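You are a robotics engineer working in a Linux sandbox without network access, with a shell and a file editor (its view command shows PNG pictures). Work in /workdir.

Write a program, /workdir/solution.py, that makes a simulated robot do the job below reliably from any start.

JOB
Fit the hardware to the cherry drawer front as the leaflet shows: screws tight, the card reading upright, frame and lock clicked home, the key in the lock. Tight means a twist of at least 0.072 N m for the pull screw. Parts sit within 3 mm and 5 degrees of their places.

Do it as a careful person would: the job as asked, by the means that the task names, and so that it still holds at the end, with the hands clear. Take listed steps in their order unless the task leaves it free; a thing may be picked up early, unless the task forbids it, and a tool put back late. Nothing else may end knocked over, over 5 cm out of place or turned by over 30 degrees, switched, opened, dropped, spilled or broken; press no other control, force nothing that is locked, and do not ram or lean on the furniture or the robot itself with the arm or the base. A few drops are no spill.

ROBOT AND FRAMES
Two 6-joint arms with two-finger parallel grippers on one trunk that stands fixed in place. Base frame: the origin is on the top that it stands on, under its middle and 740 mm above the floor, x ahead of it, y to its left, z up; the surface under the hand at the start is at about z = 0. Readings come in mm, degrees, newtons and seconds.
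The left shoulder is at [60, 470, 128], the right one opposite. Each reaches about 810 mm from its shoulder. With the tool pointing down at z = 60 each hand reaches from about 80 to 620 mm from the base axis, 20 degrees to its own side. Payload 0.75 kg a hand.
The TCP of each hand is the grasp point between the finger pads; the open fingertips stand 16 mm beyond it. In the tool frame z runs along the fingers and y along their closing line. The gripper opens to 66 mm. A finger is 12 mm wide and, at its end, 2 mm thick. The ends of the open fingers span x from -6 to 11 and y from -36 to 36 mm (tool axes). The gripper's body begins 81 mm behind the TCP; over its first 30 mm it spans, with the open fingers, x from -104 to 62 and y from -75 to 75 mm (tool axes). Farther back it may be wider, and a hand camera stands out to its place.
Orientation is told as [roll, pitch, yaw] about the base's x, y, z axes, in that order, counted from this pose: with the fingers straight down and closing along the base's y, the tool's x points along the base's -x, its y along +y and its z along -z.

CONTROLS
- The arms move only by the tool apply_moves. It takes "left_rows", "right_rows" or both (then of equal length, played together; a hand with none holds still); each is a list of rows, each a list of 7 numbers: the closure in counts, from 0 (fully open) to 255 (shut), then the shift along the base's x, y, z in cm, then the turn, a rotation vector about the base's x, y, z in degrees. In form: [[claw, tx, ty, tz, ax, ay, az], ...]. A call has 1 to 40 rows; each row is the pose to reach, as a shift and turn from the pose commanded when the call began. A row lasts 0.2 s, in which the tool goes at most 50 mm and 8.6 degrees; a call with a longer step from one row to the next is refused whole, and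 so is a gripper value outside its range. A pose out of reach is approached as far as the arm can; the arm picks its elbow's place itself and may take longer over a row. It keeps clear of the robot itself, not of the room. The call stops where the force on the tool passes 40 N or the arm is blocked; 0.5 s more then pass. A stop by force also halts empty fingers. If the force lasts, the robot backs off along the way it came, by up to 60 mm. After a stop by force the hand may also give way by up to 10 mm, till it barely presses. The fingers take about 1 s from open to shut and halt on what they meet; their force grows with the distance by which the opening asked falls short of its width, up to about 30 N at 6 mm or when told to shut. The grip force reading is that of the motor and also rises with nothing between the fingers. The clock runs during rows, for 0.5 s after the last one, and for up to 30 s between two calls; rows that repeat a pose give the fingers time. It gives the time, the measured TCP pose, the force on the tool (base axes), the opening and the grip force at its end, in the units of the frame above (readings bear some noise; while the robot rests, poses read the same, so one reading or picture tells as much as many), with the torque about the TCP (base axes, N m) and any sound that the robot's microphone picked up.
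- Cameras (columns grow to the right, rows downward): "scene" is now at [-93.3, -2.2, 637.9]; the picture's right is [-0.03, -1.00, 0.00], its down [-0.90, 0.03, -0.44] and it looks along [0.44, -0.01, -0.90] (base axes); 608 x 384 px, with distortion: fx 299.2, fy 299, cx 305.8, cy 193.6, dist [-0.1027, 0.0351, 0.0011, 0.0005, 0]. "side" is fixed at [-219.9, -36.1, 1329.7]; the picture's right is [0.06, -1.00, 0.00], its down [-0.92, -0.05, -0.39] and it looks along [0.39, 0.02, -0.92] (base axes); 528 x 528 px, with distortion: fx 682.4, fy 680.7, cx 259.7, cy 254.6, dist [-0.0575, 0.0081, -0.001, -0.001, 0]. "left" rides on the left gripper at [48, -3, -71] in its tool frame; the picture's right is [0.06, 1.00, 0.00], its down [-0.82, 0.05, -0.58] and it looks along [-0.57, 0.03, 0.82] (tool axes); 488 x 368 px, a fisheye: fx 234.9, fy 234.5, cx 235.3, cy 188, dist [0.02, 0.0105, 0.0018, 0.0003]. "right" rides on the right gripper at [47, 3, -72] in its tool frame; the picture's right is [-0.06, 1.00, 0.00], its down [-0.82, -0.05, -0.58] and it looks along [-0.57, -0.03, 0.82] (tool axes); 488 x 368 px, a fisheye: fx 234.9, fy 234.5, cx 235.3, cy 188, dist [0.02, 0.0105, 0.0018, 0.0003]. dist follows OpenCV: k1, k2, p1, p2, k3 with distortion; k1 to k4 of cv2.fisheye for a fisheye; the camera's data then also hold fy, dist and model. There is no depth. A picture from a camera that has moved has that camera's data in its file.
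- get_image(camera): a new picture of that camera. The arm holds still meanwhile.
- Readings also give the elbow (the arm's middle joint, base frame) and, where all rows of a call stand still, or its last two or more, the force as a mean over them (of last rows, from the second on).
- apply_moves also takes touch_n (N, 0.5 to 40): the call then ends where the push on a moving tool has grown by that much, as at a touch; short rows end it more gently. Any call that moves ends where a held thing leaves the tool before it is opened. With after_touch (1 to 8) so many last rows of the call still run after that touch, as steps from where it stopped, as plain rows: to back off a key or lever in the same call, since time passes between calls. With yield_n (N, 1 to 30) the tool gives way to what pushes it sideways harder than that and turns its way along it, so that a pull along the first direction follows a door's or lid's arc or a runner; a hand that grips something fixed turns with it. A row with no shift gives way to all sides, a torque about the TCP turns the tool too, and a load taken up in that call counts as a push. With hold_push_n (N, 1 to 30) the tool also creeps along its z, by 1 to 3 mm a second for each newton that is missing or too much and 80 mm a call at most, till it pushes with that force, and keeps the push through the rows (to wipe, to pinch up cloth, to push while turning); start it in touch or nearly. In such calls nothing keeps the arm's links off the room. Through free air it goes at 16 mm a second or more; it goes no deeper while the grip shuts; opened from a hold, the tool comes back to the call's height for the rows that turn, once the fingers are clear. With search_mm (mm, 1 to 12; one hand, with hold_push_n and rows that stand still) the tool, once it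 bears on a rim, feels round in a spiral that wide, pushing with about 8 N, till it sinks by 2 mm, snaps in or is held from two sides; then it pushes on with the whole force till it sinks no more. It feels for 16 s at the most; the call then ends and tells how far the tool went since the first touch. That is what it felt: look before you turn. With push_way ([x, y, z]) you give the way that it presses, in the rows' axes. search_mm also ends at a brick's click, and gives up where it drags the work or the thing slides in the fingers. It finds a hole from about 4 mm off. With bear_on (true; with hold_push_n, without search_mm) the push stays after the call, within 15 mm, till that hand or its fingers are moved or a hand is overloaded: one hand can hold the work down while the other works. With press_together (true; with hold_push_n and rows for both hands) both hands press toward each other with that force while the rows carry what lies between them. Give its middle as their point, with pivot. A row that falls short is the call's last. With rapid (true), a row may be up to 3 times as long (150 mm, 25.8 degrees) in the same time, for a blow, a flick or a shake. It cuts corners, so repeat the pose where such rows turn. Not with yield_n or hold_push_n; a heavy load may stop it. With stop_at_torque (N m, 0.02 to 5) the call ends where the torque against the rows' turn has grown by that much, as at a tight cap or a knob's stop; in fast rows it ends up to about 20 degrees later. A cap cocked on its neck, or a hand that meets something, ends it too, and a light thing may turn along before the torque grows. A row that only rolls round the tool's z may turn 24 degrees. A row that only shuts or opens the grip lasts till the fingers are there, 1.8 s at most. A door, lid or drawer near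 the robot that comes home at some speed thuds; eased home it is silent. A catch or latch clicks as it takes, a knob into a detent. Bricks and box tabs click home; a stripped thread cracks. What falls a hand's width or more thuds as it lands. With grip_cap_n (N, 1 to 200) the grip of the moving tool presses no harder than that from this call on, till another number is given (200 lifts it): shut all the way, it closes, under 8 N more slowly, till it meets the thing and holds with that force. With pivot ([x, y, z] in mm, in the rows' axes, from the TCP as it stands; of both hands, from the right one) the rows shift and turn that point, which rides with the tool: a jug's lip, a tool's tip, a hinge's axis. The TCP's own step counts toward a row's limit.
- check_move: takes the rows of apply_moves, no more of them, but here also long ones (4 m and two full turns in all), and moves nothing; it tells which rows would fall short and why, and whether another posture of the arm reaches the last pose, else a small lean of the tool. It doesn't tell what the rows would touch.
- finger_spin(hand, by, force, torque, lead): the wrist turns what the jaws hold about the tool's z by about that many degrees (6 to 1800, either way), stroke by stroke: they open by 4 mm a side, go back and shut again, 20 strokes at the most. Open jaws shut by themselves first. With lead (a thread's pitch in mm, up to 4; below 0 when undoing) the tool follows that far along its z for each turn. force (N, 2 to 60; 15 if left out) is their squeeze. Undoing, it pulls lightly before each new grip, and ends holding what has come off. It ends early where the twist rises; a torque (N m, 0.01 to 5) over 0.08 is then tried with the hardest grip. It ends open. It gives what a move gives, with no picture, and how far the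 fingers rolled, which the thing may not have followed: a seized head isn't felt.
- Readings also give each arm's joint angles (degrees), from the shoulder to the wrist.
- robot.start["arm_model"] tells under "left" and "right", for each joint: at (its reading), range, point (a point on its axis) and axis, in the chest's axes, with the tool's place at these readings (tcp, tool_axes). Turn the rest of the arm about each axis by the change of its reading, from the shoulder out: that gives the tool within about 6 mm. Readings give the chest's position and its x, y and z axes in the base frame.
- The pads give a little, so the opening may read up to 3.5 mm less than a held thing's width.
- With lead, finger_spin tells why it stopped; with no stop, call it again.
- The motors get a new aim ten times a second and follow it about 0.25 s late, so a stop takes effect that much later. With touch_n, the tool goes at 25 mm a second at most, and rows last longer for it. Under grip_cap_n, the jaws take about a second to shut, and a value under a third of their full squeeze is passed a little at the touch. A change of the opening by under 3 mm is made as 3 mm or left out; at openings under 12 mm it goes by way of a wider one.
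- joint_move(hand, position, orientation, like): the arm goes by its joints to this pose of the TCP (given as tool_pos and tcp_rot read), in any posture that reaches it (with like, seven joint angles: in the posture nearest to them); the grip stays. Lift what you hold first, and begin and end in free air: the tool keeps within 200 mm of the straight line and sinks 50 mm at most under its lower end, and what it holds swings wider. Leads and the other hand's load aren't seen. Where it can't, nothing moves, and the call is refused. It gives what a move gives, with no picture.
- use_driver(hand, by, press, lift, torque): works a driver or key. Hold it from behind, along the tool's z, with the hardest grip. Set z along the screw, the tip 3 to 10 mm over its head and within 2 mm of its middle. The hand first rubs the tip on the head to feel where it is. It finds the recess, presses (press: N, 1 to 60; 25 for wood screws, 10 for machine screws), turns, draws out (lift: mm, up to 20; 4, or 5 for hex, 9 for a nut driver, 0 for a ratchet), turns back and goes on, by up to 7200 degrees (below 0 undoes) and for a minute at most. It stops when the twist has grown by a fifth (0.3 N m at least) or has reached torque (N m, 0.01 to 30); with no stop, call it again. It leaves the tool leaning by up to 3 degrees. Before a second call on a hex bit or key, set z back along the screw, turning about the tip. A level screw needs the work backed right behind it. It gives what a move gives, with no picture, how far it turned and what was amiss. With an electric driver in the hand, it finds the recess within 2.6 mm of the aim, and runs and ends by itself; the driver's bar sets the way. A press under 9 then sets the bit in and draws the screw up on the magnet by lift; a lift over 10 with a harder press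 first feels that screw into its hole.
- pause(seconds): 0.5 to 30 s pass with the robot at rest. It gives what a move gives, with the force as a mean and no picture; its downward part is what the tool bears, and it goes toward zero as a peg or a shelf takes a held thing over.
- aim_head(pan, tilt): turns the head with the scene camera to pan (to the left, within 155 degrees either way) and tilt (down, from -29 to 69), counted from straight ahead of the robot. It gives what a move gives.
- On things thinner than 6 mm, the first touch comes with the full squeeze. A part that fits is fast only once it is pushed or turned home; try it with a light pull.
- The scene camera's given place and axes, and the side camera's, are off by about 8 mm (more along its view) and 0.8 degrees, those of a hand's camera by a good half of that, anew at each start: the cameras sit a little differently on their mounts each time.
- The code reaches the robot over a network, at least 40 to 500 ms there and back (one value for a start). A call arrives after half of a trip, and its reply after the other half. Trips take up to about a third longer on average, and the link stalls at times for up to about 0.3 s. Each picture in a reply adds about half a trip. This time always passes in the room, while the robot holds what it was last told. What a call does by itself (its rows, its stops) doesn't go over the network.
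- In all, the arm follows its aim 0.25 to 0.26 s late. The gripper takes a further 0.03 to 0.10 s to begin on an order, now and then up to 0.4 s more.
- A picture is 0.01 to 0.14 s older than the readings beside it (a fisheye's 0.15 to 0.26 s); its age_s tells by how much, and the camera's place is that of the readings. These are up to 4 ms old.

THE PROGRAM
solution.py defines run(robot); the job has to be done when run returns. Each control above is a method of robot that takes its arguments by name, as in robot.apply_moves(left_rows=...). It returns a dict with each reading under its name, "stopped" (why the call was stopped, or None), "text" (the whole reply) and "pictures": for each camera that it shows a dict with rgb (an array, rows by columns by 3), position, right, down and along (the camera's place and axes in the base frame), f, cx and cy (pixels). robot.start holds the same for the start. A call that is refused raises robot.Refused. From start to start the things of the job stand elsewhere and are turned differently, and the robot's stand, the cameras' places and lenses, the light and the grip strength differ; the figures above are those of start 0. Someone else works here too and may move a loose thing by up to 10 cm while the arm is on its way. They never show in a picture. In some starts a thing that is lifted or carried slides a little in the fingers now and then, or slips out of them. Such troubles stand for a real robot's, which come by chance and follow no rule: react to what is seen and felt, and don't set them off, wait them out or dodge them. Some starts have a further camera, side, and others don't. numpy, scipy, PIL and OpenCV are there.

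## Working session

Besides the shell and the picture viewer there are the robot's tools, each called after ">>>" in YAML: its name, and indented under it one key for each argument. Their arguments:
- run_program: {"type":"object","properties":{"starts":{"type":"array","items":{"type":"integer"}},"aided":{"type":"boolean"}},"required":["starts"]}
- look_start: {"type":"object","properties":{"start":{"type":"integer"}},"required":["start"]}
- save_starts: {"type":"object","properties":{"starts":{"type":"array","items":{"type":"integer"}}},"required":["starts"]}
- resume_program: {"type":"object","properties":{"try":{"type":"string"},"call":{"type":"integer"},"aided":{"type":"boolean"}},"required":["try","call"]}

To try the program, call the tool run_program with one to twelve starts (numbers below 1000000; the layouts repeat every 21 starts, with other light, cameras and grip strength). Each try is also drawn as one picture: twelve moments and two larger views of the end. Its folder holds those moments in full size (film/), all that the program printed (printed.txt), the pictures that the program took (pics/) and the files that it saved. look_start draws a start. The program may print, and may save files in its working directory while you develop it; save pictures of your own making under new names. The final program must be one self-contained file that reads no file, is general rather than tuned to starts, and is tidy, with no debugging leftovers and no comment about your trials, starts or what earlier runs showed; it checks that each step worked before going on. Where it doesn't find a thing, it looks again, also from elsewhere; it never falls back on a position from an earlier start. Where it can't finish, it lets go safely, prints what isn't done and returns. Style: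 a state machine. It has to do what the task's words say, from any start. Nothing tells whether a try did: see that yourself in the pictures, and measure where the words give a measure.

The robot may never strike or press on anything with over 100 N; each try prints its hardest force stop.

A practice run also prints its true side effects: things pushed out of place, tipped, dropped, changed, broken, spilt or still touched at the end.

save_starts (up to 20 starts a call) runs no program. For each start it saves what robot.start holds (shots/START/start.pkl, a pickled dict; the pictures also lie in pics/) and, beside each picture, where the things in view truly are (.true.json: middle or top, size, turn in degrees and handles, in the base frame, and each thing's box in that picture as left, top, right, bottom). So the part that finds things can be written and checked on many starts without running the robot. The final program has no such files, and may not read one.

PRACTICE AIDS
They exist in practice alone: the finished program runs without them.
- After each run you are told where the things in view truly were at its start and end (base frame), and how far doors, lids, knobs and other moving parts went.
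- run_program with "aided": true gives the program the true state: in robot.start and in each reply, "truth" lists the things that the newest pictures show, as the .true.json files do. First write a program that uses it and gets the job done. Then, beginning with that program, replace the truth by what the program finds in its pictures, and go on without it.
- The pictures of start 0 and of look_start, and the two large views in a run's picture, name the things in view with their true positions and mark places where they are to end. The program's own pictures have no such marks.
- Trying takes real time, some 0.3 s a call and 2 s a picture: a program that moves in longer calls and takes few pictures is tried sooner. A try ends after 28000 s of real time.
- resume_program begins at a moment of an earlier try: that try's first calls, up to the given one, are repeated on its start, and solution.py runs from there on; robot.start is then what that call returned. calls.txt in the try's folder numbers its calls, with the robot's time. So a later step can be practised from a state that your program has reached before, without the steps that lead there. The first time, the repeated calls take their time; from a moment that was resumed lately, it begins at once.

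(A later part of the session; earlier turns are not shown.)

```bash
cd /workdir && cat src/45_parts.py src/50_arm.py
```

```text
def grasp(x, z, yaw=0, lean=0):
    """A hand pose with the fingertips at (x, 0, z), leaning toward its camera's side."""
    return planar(x, 0, yaw, z) @ pose(rotation((0, -lean, 0)) @ DOWN) @ shift(z=-TIP)


def sides(profile, colour):
    """The outline of a round upright thing as seen from -x; the profile lists (r0, z0, r1, z1, points)."""
    return np.vstack([line(*((0, s * r0, z0), (0, s * r1, z1))[::-s], count, colour)
                      for r0, z0, r1, z1, count in profile for s in (-1, 1)])


def strip(x0, x1, half, z, colour, side=BOTH):
    """The two long edges of a level strip."""
    return np.vstack([line(*((x0, s * half, z), (x1, s * half, z))[::-s], 10, colour, side) for s in (-1, 1)])


def drum(*rings):
    """Corners of a round body with these (radius, height) rings."""
    return np.vstack([circle(0, 0, z, r, 10, ANY)[:, :3] for r, z in rings])


@dataclass
class Part:
    """A piece of hardware. Its frame lies in the middle of the face that it rests on when fitted."""
    stand: str                  # what it is kept on
    rest: np.ndarray            # its pose there
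    home: np.ndarray            # its pose on the front
    entry: float                # how far it goes into its hole or recess
    width: float                # between the fingers
    grasps: list                # hand poses, each with what it costs
    body: np.ndarray            # corners of its hull
    edges: np.ndarray           # what shows of it from above
    turn: float = .4            # how far it may be turned as it enters
    shank: np.ndarray = None    # what shows of it in the hand, if that differs
    hole: np.ndarray = None     # the opening in another part that it goes into, in its own frame
    swivel: tuple = (.7, .7, 2)     # how far it may turn in the fingers
    period: int = 180           # the least turn that leaves it the same
    slack: float = 2.5          # how far from its place it may seem to lie

    def __post_init__(self):
        self.shank = self.edges if self.shank is None else self.shank


def screw(side):
    return Part('screws', shift(0, 20 * side, 21), planar(SCREW_X * side, PULL_ROW, 90 + 90 * side, FOOT - 13), 13, 8.8,
                [(grasp(0, 11 + lean / 12, 0, lean), lean / 2) for lean in (10, 20, 30)],
                drum((2.5, 0), (4.4, 18), (4.4, 22)),
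                np.vstack([circle(0, 0, 21.2, 4.4, 14, ANY, BOTH, (-100, 100)),
                           circle(0, 0, 18, 4.4, 10, ANY, BOTH, (110, 250)), circle(0, 0, 22, 2.7, 14, ANY)]), 180,
                np.vstack([sides([(2.5, 1, 2.5, 10, 10)], STEEL), circle(0, 0, .3, 2.25, 10, BLUE, BOTH, (115, 245)),
                           circle(0, 0, 22, 2.65, 16, DARK)]),
                circle(0, 0, 13, 3.2, 28, DARK), (4, 4, .01), 15)


SLOT = rectangle(0, 0, 0, 7.5, 2.5, (6, 3), DARK)
PARTS = {
    'plate': Part('board', shift(0, -26, 24), shift(0, PULL_ROW, TOP - 1.4), 1.4, 28, [(grasp(-16, 0), 0)],
                  box((-75, 75), (-14, 14), (0, 3)),
                  np.vstack([rectangle(0, 0, 3, 149.7, 27.8, (30, 8), ANY, INSIDE)]
                            + [circle(s * SCREW_X, 0, 3, 5.5, 14, ANY) for s in (-1, 1)]), slack=1),
    'pull': Part('board', shift(0, 90, 16), shift(0, PULL_ROW, FOOT - 4), 6, 11, [(grasp(-8, 17), 0)],
                 box((-70, 70), (-9, 9), (-6, 36)),
                 np.vstack([circle(-SCREW_X, 0, 4, 3.4, 14, DARK), line((-69.8, 8.5, 4), (-69.8, -8.5, 4), 8, BRASS),
                            line((41.6, -2.5, 30), (41.6, 2.5, 30), 6, BRASS), strip(-69, -46, 8.85, 4, BRASS, INSIDE),
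                            strip(-32, -18, 5.35, 30.5, BRASS), strip(12, 34, 5.35, 30.5, BRASS)]),
                 swivel=(.7, 1, 2)),
    'near screw': screw(-1),
    'far screw': screw(1),
    'card': Part('card', shift(z=30), shift(0, CARD_ROW, TOP - 2.5), 2.5, 38,
                 [(grasp(x, abs(lean) / 14 - .9, yaw, lean), max(-lean, 1.5 * lean) / 2 + abs(x) / 4)
                  for x in (-24, -12, 0, 12, 24) for yaw in (0, 180) for lean in (-30, -20, -10, 0, 10, 20)],
                 box((-38, 38), (-19, 19), (0, 2)),
                 np.vstack([line((-38, -19, 2), (38, -19, 2), 20, BRIGHT, INSIDE),
                            line((38, 8.4, 2), (-38, 8.4, 2), 20, PALE),
                            line((38, -19, 2), (38, 8, 2), 10, BRIGHT, INSIDE),
                            line((-38, 8, 2), (-38, -19, 2), 10, BRIGHT, INSIDE)]), .3, period=360),
    'frame': Part('board', shift(0, 35, 16), shift(0, CARD_ROW, TOP), 7, 48, [(grasp(0, .8), 0)],
                  box((-52, 52), (-24, 24), (-7, 6)),
                  np.vstack([rectangle(0, 0, 5.4, 102.7, 47.4, (22, 12), ANY, INSIDE),
                             rectangle(0, 0, 5.4, 72, 32.4, (14, 8), ANY, OUTSIDE)])),
    'ring': Part('board', shift(0, -85, 24), shift(LOCK_X, CARD_ROW, TOP - 1.4), 1.4, 30, [(grasp(0, 1.2), 0)],
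                 drum((15.5, 0), (15.5, 4)),
                 np.vstack([circle(0, 0, 4, 14.95, 36, BRASS, INSIDE), circle(0, 0, 0, 14.95, 36, BRASS, OUTSIDE),
                            circle(0, 0, 4, 9.9, 24, NOT_BRASS, OUTSIDE)]),
                 180, period=15, slack=1.5),
    'lock': Part('board', shift(-60, -85, 22), shift(LOCK_X, CARD_ROW, TOP + 2.6), 18, 24, [(grasp(0, -4), 0)],
                 drum((10, -18), (12.5, 0), (12.5, 6)),
                 np.vstack([circle(0, 0, 4.6, 12, 20, ANY, INSIDE), moved(shift(z=6), SLOT)]), 1.5),
    'key': Part('board', shift(60, -85, 3), shift(LOCK_X, CARD_ROW, TOP + 8.6 - 18), 18, 6, [(grasp(0, 25, 0, 20), 0)],
                np.vstack([box((-3.5, 3.5), (-1, 1), (0,)), box((-11, 11), (-3, 3), (30, 44))]),
                np.vstack([rectangle(0, 0, 43.2, 17.8, 5.9, (10, 5), DARK, INSIDE),
                           rectangle(0, 0, 24, 17.8, 5.9, (10, 5), DARK, OUTSIDE)]), 1.5,
                np.vstack([moved(shift(-3.5), sides([(1, 3, 1, 14, 8)], BRASS)),
                           line((-3.5, .5, 1.5), (-3.5, -.5, 1.5), 5, BRASS)]), moved(shift(z=18), SLOT)),
}
STEPS = ['plate', 'pull', 'near screw', 'far screw', 'tightening', 'card', 'frame', 'ring', 'lock', 'key']
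CARD_GRIP = 6       # newtons; a harder grip buckles it
CARD_HALF = np.array([38, 19])
SNAP_SPAN = {'frame': 38, 'lock': 9}        # opening of the fingers that press these parts home


def quartered(*parts):
    return np.vstack([moved(planar(0, 0, yaw), part) for yaw in (0, 90, 180, 270) for part in parts])


# The electric screwdriver's frame lies in the tip of its bit.
DRIVER_REST, DRIVER_GRASP = shift(z=6), pose(rotation((0, 0, 90)) @ DOWN, (0, 0, 164))
DRIVER_WIDTH, DRIVER_WEIGHT = 42, 3.4
DRIVER_CROSS = quartered(line((1.25, -1.25, 220), (5.25, -1.25, 220), 3, PALE),
                         line((5.25, -1.25, 220), (5.25, 1.25, 220), 2, PALE),
                         line((5.25, 1.25, 220), (1.25, 1.25, 220), 3, PALE))
DRIVER_CAP = np.vstack([DRIVER_CROSS, quartered(line((20.75, -16, 216.6), (20.75, 16, 216.6), 10, RED, INSIDE))])
DRIVER_FACE = np.vstack([line(*((s * 20, -19.6, z), (s * 20, -19.6, z + 55))[::s], 14, RED)
                         for s in (-1, 1) for z in (101, 156)]
                        + [line((x, -18.4, 98), (x + 7, -18.4, 98), 5, RED) for x in (-12, 5)])
DRIVER_BIT = sides([(1.2, 1.5, 3.1, 8, 6), (3.25, 10, 3.25, 45, 20), (3.25, 45, 3.25, 84, 10),
                    (7.5, 87.5, 14.5, 94.5, 8)], ANY)
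DRIVER_BODIES = box((-21, 21), (-21, 21), (86, 220)), box((-5, 5), (-32, 0), (96, 108))
SEATED, DRIVEN = FOOT + 6.3, FOOT + 1.2     # heights of the bit in a standing screw and in a tight one

# Balls (x, y, z, radius) that hold the two screwdrivers, in their stand's frame.
UPRIGHTS = np.array([(0, 0, z, 26) for z in range(100, 225, 20)] + [(84, 0, z, 16) for z in range(110, 195, 20)])


def block_edges(x, w, h, z, counts):
    """A wooden block's outline: its top's far edges and its foot's near ones."""
    return np.vstack([rectangle(x, 0, z, w, h, counts, WARM, INSIDE), rectangle(x, 0, 0, w, h, counts, WARM, OUTSIDE)])


STANDS = {'board': rectangle(0, 0, 16, 190, 240, (26, 32), (.4, 0, -.6, 0), INSIDE),
          'screws': block_edges(0, 50, 80, 30, (14, 18)),
          'card': block_edges(0, 80, 60, 22, (14, 12)),
          'driver': block_edges(42, 190, 70, 70, (30, 12))}


def stand_edges(stand, gone=()):
    """A stand's outline and those of the parts that are still on it."""
    return np.vstack([STANDS[stand]] + [moved(part.rest, part.edges) for name, part in PARTS.items()
                                        if part.stand == stand and name not in (*gone, 'key')])


# ---------------------------------------------------------------- arms

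JOINTS = [0, 1, 3, 4, 5, 6]                     # the readings' third joint is fixed
STIFFNESS = np.array([1.9, 2.6, 4.3, .6, 1.6, .3])      # N m for each degree by which a joint trails its aim
PLAY = np.array([.18, .95, .44, .17, .25, .14])          # degrees by which friction lets it trail
PLAY_OUT = np.array([0, .002, .0003, 0, 0, 0])          # how that grows for each mm of reach beyond 400
DROOP = np.array([0, -.003, 0, 0, 0, 0])                # degrees that the arm's own weight takes, for each mm
TRUST = np.array([.15, .4, .3, .3, .16, .3])             # weight of a torque reading against the aim as commanded
SHIFTS = box(*[spaced(.8, .1)] * 3)
WRIST = (0, 0, -200)                                    # the wrist's centre in tool axes


class Trouble(Exception):
    """A step did not work."""


class Arm:
    """One arm: its kinematics, its newest readings and its moves."""

    def __init__(self, robot, side):
        model, chest = robot.start['arm_model'][side], np.array(robot.start['chest position'])
        self.robot, self.side, self.claw, self.sounds = robot, side, 0, ''
        self.zero = np.array(model['at'])[JOINTS]
        self.points = np.array(model['point'])[JOINTS] + chest
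        self.axes = np.array(model['axis'])[JOINTS]
        self.axes /= norm(self.axes, axis=1)[:, None]
        u, _, vt = np.linalg.svd(np.array(model['tool_axes']).T)
        self.tool = pose(u @ vt, model['tcp'] + chest)
        self.shoulder = self.points[0, :2]
        self.point = np.zeros(3)    # the point that is steered, in tool axes
        self.load = 0.              # newtons that the hand carries
        self.lean = np.eye(3)       # the turn from the hand's orientation as read to that as seen
        self.places = {}            # newest pose of each thing on the table, as this arm finds it
        self.read(robot.start)
        self.eye = inv(self.T) @ View(robot.start['pictures'][side]).T      # the camera in tool axes

    def read(self, reply):
        roll, pitch, yaw = reply[self.side + '_tcp_rot']
        R = rotation((0, 0, yaw)) @ rotation((0, pitch, 0)) @ rotation((roll, 0, 0)) @ DOWN
        self.T = pose(self.lean @ R, reply[self.side + '_tool_pos'])
        self.q = self.solve(self.as_read(self.T), np.array(reply[self.side + '_joint angles'])[JOINTS])
        self.width = reply[self.side + '_grip_width']
        self.reply = reply
        self.sounds += reply.get('heard') or ''
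        force = reply.get(self.side + '_mean force', reply[self.side + '_contact_force'])
        self.aim = self.q + self.droop(self.T) - self.give(self.q, WRIST, force, reply[self.side + '_moment'])

    def as_read(self, T):
        return pose(self.lean.T @ T[:3, :3], T[:3, 3])

    def level(self, T):
        """Correct the hand's orientation by a level thing that it sees at T. Returns the correction."""
        fix = turned(rotation(np.degrees(np.cross(T[:3, 2], (0, 0, 1)))), self.T[:3, 3])
        self.lean, self.T = fix[:3, :3] @ self.lean, fix @ self.T
        return fix

    def forward(self, q):
        """The tool's pose at these joint angles, and its change for a degree of each."""
        T, axes, points = np.eye(4), [], []
        for axis, point, angle in zip(self.axes, self.points, q - self.zero):
            axes.append(T[:3, :3] @ axis)
            points.append(apply(T, point))
            T = T @ turned(rotation(axis * angle), point)
        T = T @ self.tool
        return T, np.vstack([np.radians(np.cross(axes, T[:3, 3] - points)).T, np.transpose(axes)])

    def rates(self, q, point):
        """How a point of the tool shifts, and how the tool turns, for a degree of each joint."""
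        T, J = self.forward(q)
        return J[:3] + np.radians(np.cross(J[3:].T, T[:3, :3] @ point)).T, J[3:]

    def give(self, q, point, force, moment=(0, 0, 0)):
        """By how many degrees the joints give under a force at a point of the tool."""
        shifts, turns = self.rates(q, point)
        return (np.degrees(shifts.T @ force) / 1000 + turns.T @ moment) / STIFFNESS

    def solve(self, goal, q):
        for _ in range(15):
            T, J = self.forward(q)
            error = np.r_[goal[:3, 3] - T[:3, 3], rotvec(goal[:3, :3] @ T[:3, :3].T)]
            if norm(error) < .01:
                break
            step = np.linalg.solve(J.T @ J + 1e-4 * np.eye(6), J.T @ error)
            q = q + step / max(1, abs(step).max() / 20)
        return q

    def wrist(self, T):
        """The wrist's centre, counted from the shoulder."""
        return apply(self.as_read(T), WRIST) - self.points[1]

    def reach(self, T):
        return norm(self.wrist(T)[:2])

    def bearing(self, T):
        x, y, _ = self.wrist(T)
        return math.degrees(math.atan2(y, x))

    def spare(self, T):
        """How much farther out the hand could go at this height."""
        return math.sqrt(max(606 ** 2 - self.wrist(T)[2] ** 2, 0)) - self.reach(T)

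    def spin(self, T):
        """The last joint's angle for a hand that points down at T."""
        return wrap(heading(T) - self.bearing(T))

    def stretch(self, A, B, step):
        """Poses from A to B, slow at both ends, turning the way that the last joint can."""
        turn = wrap(heading(B) - heading(A))
        turn += 360 * round((self.spin(B) - self.spin(A) - turn) / 360)
        level = pose(rotation((0, 0, -turn)) @ B[:3, :3], B[:3, 3])
        count = int(1.5 * max(norm(B[:3, 3] - A[:3, 3]) / step, abs(turn) / 7.5,
                              norm(rotvec(level[:3, :3] @ A[:3, :3].T)) / 5)) + 2
        poses = []
        for f in np.arange(1, count + 1) / count:
            f = f * f * (3 - 2 * f)
            T = blend(A, level, f)
            poses.append(pose(rotation((0, 0, turn * f)) @ T[:3, :3], T[:3, 3]))
        return poses

    def droop(self, T):
        return DROOP * self.reach(T)

    def band(self, q, T):
        """The middle and half the width of the range in which aims, counted from q, leave the joints at rest."""
        sag = self.give(q, WRIST, (0, 0, -self.load - .5))
        return self.droop(T) - sag, PLAY + PLAY_OUT * (self.reach(T) - 400) + abs(sag) / 5

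    def aims(self, poses):
        """What to command so that the tool follows these poses: each joint is led by its friction's
        share, and eased back at the end so that it stays put."""
        q, lead, aims = self.q, np.zeros(6), []
        for T in poses:
            ahead = self.solve(self.as_read(T), q)
            middle, half = self.band(ahead, T)
            q, lead = ahead, np.clip(lead + 8 * (ahead - q), -.8 * half, .8 * half)
            aims.append(self.forward(q + middle + lead)[0])
        return aims + [aims[-1], self.forward(q + middle)[0]]

    def go(self, *goals, step=36):
        poses = [self.T]
        for goal in goals:
            poses += self.stretch(poses[-1], goal, step)
        self.send(self.aims(poses[1:]))

    def send(self, aims):
        stopped = play({self: aims})
        if stopped:
            raise Trouble(f'the {self.side} arm was stopped: ' + stopped.split(';')[0])

    def rise(self, height):
        """Lift the hand by this much, or as far as it gets."""
        if height > 0:
            play({self: self.aims(self.stretch(self.T, shift(z=height) @ self.T, 12))})

    def nudge(self, move, free=False):
        """Move the working point straight by a few mm. Rows that turn are followed coarsely, so these only
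        shift: each is the shift that, by the joints' play, brings the point nearest to its way.
        In free air, the outcome also tells where the aims lie."""
        middle, half = self.band(self.q, self.T)
        rates, way = self.rates(self.q, self.point)[0], inv(self.forward(self.q)[1])[:, :3]
        start, aim, gone = self.q, self.aim - middle - self.q, np.zeros(6)

        def eased():
            return np.linalg.lstsq(way / half[:, None], (gone - aim) / half, rcond=None)[0]

        count = int(norm(move) / 3) + 1
        rows = [eased()]
        for f in np.r_[[.3 / norm(move)] if norm(move) > 1.5 else [], np.arange(1, count + 1) / count]:
            row = rows[-1]
            for size in (10, 1):
                tries = row + SHIFTS * size
                strain = aim + tries @ way.T - gone
                turns = strain - np.clip(strain, -.9 * half, .9 * half)
                cost = (np.square((gone + turns) @ rates.T - f * np.asarray(move)).sum(1)
                        + 4 * np.square(turns[:, 1]) + .006 * np.square(strain / half).sum(1))
                row = tries[cost.argmin()]
            gone = gone + turns[cost.argmin()]
            rows.append(row)
        rows = rows[1:] + [rows[-1]] * 2 + [eased()] * 2
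        expected = self.aim + way @ rows[-1]
        self.send([shift(*row) @ self.forward(self.aim)[0] for row in rows])
        if free:
            expected += .25 * (self.q - start - gone)
        self.aim = expected + TRUST * (self.aim - expected)

    def push(self, move, force, rows=4, hold=3):
        """Shift the hand by a few mm while the working point presses straight down with this force."""
        goal = shift(*move) @ self.T
        q = self.solve(self.as_read(goal), self.q)
        middle, half = self.band(q, goal)
        strain = self.give(q, self.point, (0, 0, -force))
        aim = q + middle + strain + np.clip(4 * (strain + q - self.q), -half, half) * (force > 0)
        self.send([self.forward(self.aim + (aim - self.aim) * min(1, (i + 1) / rows))[0] for i in range(rows + hold)])

    def reaches(self, goal):
        """Whether the arm can come down to this pose without meeting the robot."""
        way = self.stretch(self.T, shift(z=120) @ goal, 100)[::-3][::-1] + [goal]
        rows = self.rows(self.forward(self.aim)[0], map(self.as_read, way))
        return 'last pose' not in self.robot.check_move(**{self.side + '_rows': rows})['text']

    def rows(self, start, poses):
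        return [[self.claw, *((T[:3, 3] - start[:3, 3]) / 10).tolist(), *rotvec(T[:3, :3] @ start[:3, :3].T).tolist()]
                for T in poses]

    def miss(self, goal):
        """How far the working point has to go for the hand to stand at this pose."""
        return apply(goal, self.point) - apply(self.T, self.point)

    def correct(self, goal, within, height):
        """Nudge away those parts of the miss (outward, sideways, up) that are too large. True if there were any."""
        axes = rotation((0, 0, self.bearing(self.T)))
        error = self.miss(goal) @ axes
        error *= abs(error) > (within, within, height)
        if error.any():
            self.nudge(axes @ error, free=True)
        return error.any()

    def settle(self, goal, within=.6, height=1., tries=5, lean=.9):
        """Correct the hand's pose till its readings are near the goal."""
        for _ in range(tries):
            if norm(self.miss(goal)) > 9 or norm(rotvec(goal[:3, :3] @ self.T[:3, :3].T)) > lean:
                self.go(goal, step=12)
            elif not self.correct(goal, within, height):
                break

    def aim_claw(self, width):
        """Set the opening for the moves to come."""
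        self.claw = int(np.clip(round((66 - width) / .259), 0, 255))

    def grip(self, width, **options):
        self.aim_claw(width)
        play({self: [self.forward(self.aim)[0]] * 2}, **options)

    def picture(self):
        reply = self.robot.get_image(camera=self.side)
        self.sounds += reply.get('heard') or ''
        view = View(reply['pictures'][self.side])
        view.T = self.T @ self.eye
        return view

    def look(self, view=None):
        """A picture from the hand's camera, with the fingers left out."""
        view = view or self.picture()
        for body in finger_bodies(self.width):
            view.hide(self.T, body, 2)
        return view

    def calibrate(self):
        """Find how the camera really sits on the hand, from the fingers at two openings."""
        pairs = []
        for width in (66, 42):
            self.grip(width)
            view = self.picture()
            view.T = self.eye
            pairs.append((view, finger_edges(self.width)))
        T = search(pairs, np.eye(4), spaced(20, 2), spaced(16, 2), spaced(24, 3), blur=3)
        T, match = fit(pairs, T, (10, 10, 10, .4, .4, .4), (8, 5, 3, 2, 1.5))
        if match < .6:
            raise Trouble(f'the {self.side} camera does not show the fingers clearly')
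        self.eye = inv(T) @ self.eye

    def vantage(self, point, yaw, height):
        """A hand pose, this high over a point, from which the camera sees it clear of the fingers."""
        T = hand_down(*point[:2], point[2] + height, yaw) @ shift((height + 71) * .3 - 48)
        T[:2, 3] -= (T[:2, 3] - self.shoulder) / self.reach(T) * max(0, 30 - self.spare(T))
        return T


def play(aims, **options):
    """Send lists of poses, counted from each arm's present aim, as rows. Returns why it was stopped."""
    last = {arm: arm.forward(arm.aim)[0] for arm in aims}
    length = max(len(poses) for poses in aims.values())
    for start in range(0, length, 40):
        rows = {}
        for arm, poses in aims.items():
            part = (poses + [poses[-1]] * length)[start:min(start + 40, length)]
            rows[arm.side + '_rows'], last[arm] = arm.rows(last[arm], part), part[-1]
        reply = arm.robot.apply_moves(**rows, **options)
        for arm in aims:
            arm.read(reply)
        if reply['stopped'] or 'out of reach' in reply['text']:
            return reply['stopped'] or 'out of reach'
    return None
```

```bash
cd /workdir && sed -n 300,376p src/70_job.py
```

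```text
        return 'finish'

    def pick_grasp(self, T):
        """The best of the part's grasps, if it stands at T, for the screwdrivers and the arm's joints."""
        arm, part = self.arm, self.part
        spins = range(0, 360, part.period if self.loose is not None or part.stand == 'screws' else 360)
        choices = [(planar(0, 0, spin), G, cost) for G, cost in part.grasps for spin in spins]

        def cost(choice):
            H = T @ choice[0] @ choice[1]
            gap = min(self.clearance(H), self.clearance(shift(z=50) @ H))
            body = norm(apply(H, (0, 0, -80))[:2] - arm.shoulder)
            return (choice[2] + 3 * max(18 - gap, 0) - .05 * min(gap, 60) + max(abs(arm.spin(H)) - 130, 0)
                    + abs(arm.spin(H)) / 100 + max(180 - body, 0))

        inward = shift(*5 * (arm.shoulder - T[:2, 3]) / norm(arm.shoulder - T[:2, 3]))
        for spin, G, _ in sorted(choices, key=cost):
            H = T @ spin @ G
            if norm(H[:2, 3] - arm.shoulder) > 230 or arm.reaches(inward @ H):
                note('grasp gap', self.clearance(H), 'spin', arm.spin(H), G[:3, 3], rotvec(G[:3, :3] @ DOWN))
                return spin, G
        raise Trouble(f'the {self.name} is out of reach')

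    def find_part(self, wide=False):
        """The part's pose, from a look at its stand or at where it has come to lie."""
        arm, part, view = self.arm, self.part, self.arm.look()
        if self.loose is None:
            T = self.locate(arm, part.stand, stand_edges(part.stand, self.done), wide, view) @ part.rest
            return T if self.name == 'key' else fit([(view, part.edges)], T, (2, 2, .2, .1, .1, 1))[0]
        span = spaced(24, 2) if wide else spaced(8, 1)
        starts = self.loose, search([(view, part.edges)], self.loose, span, span, yaws=spaced(6, 3), blur=1.5)
        T, match = max((fit([(view, part.edges)], T, LYING) for T in starts), key=lambda found: found[1])
        if match < .55:
            raise Trouble(f'the {self.name} is not where it lay')
        self.loose = T
        return T

    def seek(self):
        """Look round the place where the part was lost."""
        arm, part, lost = self.arm, self.part, self.loose
        arm.claw = 0
        for x, y, turn in ((0, 0, 45), (0, 0, 180), (110, 0, 180), (-110, 0, 180), (0, 110, 180), (0, -110, 180)):
            middle = planar(*lost[:2, 3] + (x, y), heading(lost), -part.body[:, 2].min())
            self.travel(arm, arm.vantage((*middle[:2, 3], 0), heading(arm.T), 130))
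            view = arm.look()
            for name in set(self.done) & set(PARTS):
                view.hide(self.places['front'] @ PARTS[name].home, PARTS[name].body)
            T, match = hunt(view, part.edges, middle, spaced(min(turn, part.period / 2), 5))
            note('hunt', T[:3, 3], heading(T), np.degrees(T[:2, 2]), match)
            if match > .6:
                self.loose = T
                return 'stand_off' if self.name == 'card' and self.touches < 8 and self.near() else 'take'
        raise Trouble(f'the {self.name} is nowhere to be seen')

    def take(self):
        """Pick the part up."""
        arm, part, G = self.arm, self.part, None
        arm.point, arm.sounds = np.zeros(3), ''
        arm.aim_claw(part.width + (18 if self.loose is None else 10))
        T = self.places[part.stand] @ part.rest if self.loose is None else self.loose
        for _ in range(2):
            last, (spin, G) = G, self.pick_grasp(T)
            if G is not last:
                self.travel(arm, shift(z=80) @ T @ spin @ G)
                T, turn = self.find_part(wide=True), spin
        if self.loose is not None:
            # The open fingertips must stay clear of what it lies on.
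            tips = apply(G, FINGERTIPS)[:, 2].min()
            G = shift(z=max(.2 + 7 * abs((T @ turn)[2, 1]) - tips, 0)) @ G
        for height in (40, 14):
            arm.go(T @ turn @ shift(z=height) @ G, step=25)
            T = self.find_part()
        arm.settle(T @ turn @ shift(z=4) @ G, 1, 1.5)
        arm.settle(T @ turn @ G, .8, .5, 7)
        T = self.find_part() @ turn
        note('grasp', (inv(T @ G) @ arm.T)[:3, 3])
        self.grasped = inv(arm.T) @ T
```

```bash
cd /workdir && cat src/10_geom.py src/20_camera.py src/25_edges.py
```

```text
import math
from dataclasses import dataclass

import cv2
import numpy as np
from numpy.linalg import inv, norm

DOWN = np.diag([-1., 1., -1.])      # tool axes with the fingers straight down


# ---------------------------------------------------------------- geometry

def rotation(vec):
    """Rotation matrix of a rotation vector in degrees."""
    return cv2.Rodrigues(np.radians(np.asarray(vec, float)))[0]


def rotvec(R):
    """Rotation vector, in degrees, of a rotation matrix."""
    axis = np.array([R[2, 1] - R[1, 2], R[0, 2] - R[2, 0], R[1, 0] - R[0, 1]]) / 2
    angle = math.atan2(norm(axis), (np.trace(R) - 1) / 2)
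    return np.degrees(axis * angle / max(norm(axis), 1e-12))


def pose(R=np.eye(3), t=(0, 0, 0)):
    T = np.eye(4)
    T[:3, :3], T[:3, 3] = R, t
    return T


def shift(x=0., y=0., z=0.):
    return pose(t=(x, y, z))


def planar(x, y, yaw=0., z=0.):
    return pose(rotation((0, 0, yaw)), (x, y, z))


def hand_down(x, y, z, yaw):
    return pose(rotation((0, 0, yaw)) @ DOWN, (x, y, z))


def apply(T, points):
    return np.asarray(points, float) @ T[:3, :3].T + T[:3, 3]


def turned(R, point):
    """The move that turns by R about a point."""
    return pose(R, point - R @ point)


def heading(T):
    """Yaw of a thing lying flat, or of a hand pointing down."""
    return math.degrees(math.atan2(-T[0, 1], T[1, 1]))


def wrap(angle, period=360.):
    return (angle + period / 2) % period - period / 2


def blend(A, B, f):
    return pose(rotation(f * rotvec(B[:3, :3] @ A[:3, :3].T)) @ A[:3, :3], A[:3, 3] + f * (B[:3, 3] - A[:3, 3]))


# ---------------------------------------------------------------- pictures and edge fitting

def with_yellowness(rgb):
    """The picture with a fourth channel that tells brass from wood and steel, in light and shade alike."""
    return np.dstack([rgb, 70 * np.log((rgb[..., 1] + 12) / (rgb[..., 2] + 12))])


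class View:
    """One picture with its lens and its pose T in the base frame."""

    def __init__(self, picture):
        self.image = with_yellowness(np.asarray(picture['rgb'], np.float32))
        u, _, vt = np.linalg.svd(np.array([picture['right'], picture['down'], picture['along']]).T)
        self.T = pose(u @ vt, picture['position'])
        self.focal = np.array([picture['f'], picture.get('fy', picture['f'])])
        self.centre = np.array([picture['cx'], picture['cy']])
        self.dist = np.array(picture.get('dist', np.zeros(5)))
        self.fisheye = picture.get('model') == 'fisheye'
        self.hidden = np.zeros(self.image.shape[:2], np.uint8)
        if self.fisheye:
            self.hidden[:] = 1
            cv2.circle(self.hidden, tuple(int(c) for c in self.centre), int(1.12 * self.focal[0]), 0, -1)
        self.hidden[:3] = self.hidden[-3:] = self.hidden[:, :3] = self.hidden[:, -3:] = 1

    def pixels(self, T, points):
        """Pixels of points that are given in the frame T."""
        P, k = apply(inv(self.T) @ T, points), self.dist
        if self.fisheye:
            r = np.hypot(P[..., 0], P[..., 1]) + 1e-9
            angle = np.minimum(np.arctan2(r, P[..., 2]), 1.7)
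            a2 = angle * angle
            gain = angle * (1 + a2 * (k[0] + a2 * (k[1] + a2 * (k[2] + a2 * k[3])))) / r
            return P[..., :2] * gain[..., None] * self.focal + self.centre
        x, y = np.moveaxis(P[..., :2] / np.maximum(P[..., 2:], 1), -1, 0)
        r2 = x * x + y * y
        gain = 1 + r2 * (k[0] + r2 * (k[1] + r2 * k[4]))
        bent = [x * gain + 2 * k[2] * x * y + k[3] * (r2 + 2 * x * x),
                y * gain + 2 * k[3] * x * y + k[2] * (r2 + 2 * y * y)]
        return np.stack(bent, -1) * self.focal + self.centre

    def sample(self, uv, image=None, mode=cv2.INTER_CUBIC):
        """Values of the picture, or of an image of its size, at a table of pixels."""
        uv = np.clip(uv, -9, 9999).astype(np.float32)
        return cv2.remap(self.image if image is None else image, uv[..., 0], uv[..., 1], mode)

    def sees(self, uv):
        height, width = self.hidden.shape
        index = np.clip(np.round(uv), 0, (width - 1, height - 1)).astype(int)
        return self.hidden[index[..., 1], index[..., 0]] == 0

    def hide(self, T, corners, margin=3):
        """Leave out of all fits what a convex body with these corners covers."""
        corners = np.asarray(corners, float)
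        f = np.linspace(0, 1, 9)[:, None, None, None]
        uv = self.pixels(T, (corners[:, None] * f + corners[None] * (1 - f)).reshape(-1, 3))
        hull = cv2.convexHull(np.round(uv).astype(np.int32))
        cv2.fillPoly(self.hidden, [hull], 1)
        cv2.polylines(self.hidden, [hull], True, 1, 2 * margin)

    def top_view(self, T, xs, ys, z):
        """The picture laid onto a level grid of the frame T (rows: xs), and where it is seen."""
        X, Y = np.meshgrid(xs, ys, indexing='ij')
        uv = self.pixels(T, np.stack([X, Y, np.full(X.shape, float(z))], -1))
        return self.sample(uv, mode=cv2.INTER_LINEAR), self.sees(uv)


# An edge model is a table of points on outlines that run anticlockwise as seen from above:
# point (3), tangent (3), the side from which the edge is clean (INSIDE: the camera stands over its
# inner side), and the channels' weights for inside less outside (4, all 0 for any step).
ANY, DARK, BRIGHT = (0, 0, 0, 0), (-.33, -.33, -.33, 0), (.33, .33, .33, 0)
BRASS, NOT_BRASS, STEEL, BLUE = (0, 0, 0, 1), (0, 0, 0, -1), (-.5, 0, .5, 0), (0, 0, 1, 0)
WARM, RED, PALE = (.5, 0, -.5, 0), (.5, -.5, -.3, 0), (-.2, .5, .5, 0)
BOTH, INSIDE, OUTSIDE = 0, 1, -1


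def edges(points, tangents, colour, side):
    return np.c_[points, tangents, np.tile([side, *colour], (len(points), 1))]


def line(a, b, count, colour, side=BOTH):
    a, b = np.array(a, float), np.array(b, float)
    f = (np.arange(count)[:, None] + .5) / count
    return edges(a + (b - a) * (.03 + .94 * f), np.tile((b - a) / norm(b - a), (count, 1)), colour, side)


def rectangle(x, y, z, w, h, counts, colour, side=BOTH):
    corners = [(x + a * w / 2, y + b * h / 2, z) for a, b in ((-1, -1), (1, -1), (1, 1), (-1, 1))]
    return np.vstack([line(corners[i], corners[(i + 1) % 4], counts[i % 2], colour, side) for i in range(4)])


def circle(x, y, z, r, count, colour, side=BOTH, span=(0, 360)):
    a = np.radians(span[0] + (span[1] - span[0]) * (np.arange(count) + .5) / count)
    return edges(np.c_[x + r * np.cos(a), y + r * np.sin(a), np.full(count, z)],
                 np.c_[-np.sin(a), np.cos(a), np.zeros(count)], colour, side)


def moved(T, model):
    return np.c_[apply(T, model[:, :3]), model[:, 3:6] @ T[:3, :3].T, model[:, 6:]]


def box(xs, ys, zs):
    return np.array([(x, y, z) for x in xs for y in ys for z in zs], float)


def project(view, T, model):
    """The part of a model that is clean from this view, its pixels and their outward normals."""
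    toward = (inv(T) @ view.T)[:2, 3] - model[:, :2]
    inward = toward[:, 1] * model[:, 3] - toward[:, 0] * model[:, 4]
    model = model[inward * model[:, 6] >= 0]
    uv = view.pixels(T, model[:, :3])
    along = view.pixels(T, model[:, :3] + .1 * model[:, 3:6]) - uv
    along /= norm(along, axis=1)[:, None] + 1e-9
    return model, uv, np.c_[-along[:, 1], along[:, 0]]


def contrast(steps, model):
    """Strength of colour steps (..., point, 4) as each point's weights count it.
    Yellowness would draw an edge toward its darker side, so it only tells which steps count."""
    weights, yellow = model[:, 7:10], model[:, 10]
    plain = np.where(weights.any(1), (steps[..., :3] * weights).sum(-1), norm(steps[..., :3], axis=-1) / 1.7)
    return plain * np.where(yellow, np.clip(steps[..., 3] * yellow / 4, 0, 1), 1)


def find_edges(view, T, model, reach):
    """Look across each model edge for the picture's edge: points, pixels found, normals, found or not."""
    model, uv, normals = project(view, T, model)
    seen = view.sees(uv)
    model, uv, normals = model[seen], uv[seen], normals[seen]
    if not len(model):
        return model[:, :3], uv, normals, np.zeros(0, bool)
    offsets = np.arange(-reach - 1.5, reach + 1.51, .5)
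    across = uv + normals * offsets[:, None, None]
    profile = sum(view.sample(across + k * normals[:, ::-1] * (1, -1)) for k in (-1, 0, 1)) / 3
    strength = contrast(profile[:-2] - profile[2:], model)
    middle = strength[1:-1]
    peaks = np.where((middle >= strength[:-2]) & (middle > strength[2:]), middle, 0)
    peaks = peaks * np.exp(-.5 * (offsets[2:-2, None] / reach) ** 2)
    i, k = peaks.argmax(0), np.arange(len(model))
    a, b, c = strength[i, k], strength[i + 1, k], strength[i + 2, k]
    found = uv + normals * (offsets[i + 2] + .25 * (a - c) / np.minimum(a - 2 * b + c, -1e-6))[:, None]
    return model[:, :3], found, normals, (peaks.max(0) > 4) & view.sees(found)


def fit(pairs, T, spread, reaches=(5, 3, 2, 1.5), pivot=(0, 0, 0)):
    """Fit the pose T to (view, model) pairs; spread is how far it may be off in x, y, z and in their turns about
    a pivot. Returns the pose and the share of the model's visible points that lie on the picture's edges."""
    x, prior = np.zeros(6), np.diag(1 / np.square(np.array(spread, float)))

    def posed(x):
        return T @ shift(*x[:3]) @ turned(rotation(x[3:]), pivot)

    for reach in reaches:
        found = [(view, *find_edges(view, posed(x), model, reach)) for view, model in pairs]
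        good = np.concatenate([f[4] for f in found])
        if good.sum() < 6:
            return T, 0.

        def misses(x):
            return np.concatenate([((v.pixels(posed(x), P) - uv) * n).sum(1) for v, P, uv, n, _ in found])[good]

        for _ in range(4):
            miss = misses(x)
            J = np.stack([(misses(x + step) - miss) / .02 for step in np.eye(6) * .02], 1)
            weights = 1 / (1 + (miss / max(reach / 4, .4)) ** 2) / max(reach / 3, .6) ** 2
            x = x - np.linalg.solve(J.T * weights @ J + prior, J.T * weights @ miss + prior @ x)
    return posed(x), float((abs(misses(x)) < .9).sum() / len(good))


def spaced(limit, step):
    count = int(round(limit / step))
    return np.arange(-count, count + 1) * float(step)


def search(pairs, T, xs, ys, zs=(0,), yaws=(0,), blur=2.5):
    """Try all these shifts and turns of T, and return the one whose edges match best."""
    shifts, best = box(xs, ys, zs), (-np.inf, T)
    smooth = [cv2.GaussianBlur(view.image, (0, 0), blur) for view, _ in pairs]
    for yaw in yaws:
        start, score = T @ planar(0, 0, yaw), 0
        for (view, model), image in zip(pairs, smooth):
            model, _, normals = project(view, start, model)
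            uv = view.pixels(start, model[:, :3] + shifts[:, None])
            inner, outer = (view.sample(uv + s * blur * normals, image, cv2.INTER_LINEAR) for s in (-1, 1))
            score = score + (np.tanh(contrast(inner - outer, model) / 25) * view.sees(uv)).sum(1)
        if score.max() > best[0]:
            best = (score.max(), start @ shift(*shifts[score.argmax()]))
    return best[1]


LYING = (4, 4, 5, 6, 4, 4)      # how far off the pose of a dropped part may be


def hunt(view, model, T, yaws):
    """Look for a part that lies within 10 cm of T, on the mat or on something, level or tilted.
    Returns its pose and the share of its edges that were found."""
    best = (T, 0.)
    for offset in box(spaced(66, 66), spaced(66, 66), (0, 8, 17)):
        start = search([(view, model[::2])], shift(*offset) @ T, spaced(33, 3), spaced(33, 3), yaws=yaws, blur=2)
        for roll in (0, -16, 16):
            found, match = fit([(view, model)], start @ pose(rotation((roll, 0, 0))), LYING, (7, 5, 3, 2, 1.5))
            match *= view.sees(project(view, found, model)[1]).mean()
            best = max(best, (found, match), key=lambda pair: pair[1])
    return best
```

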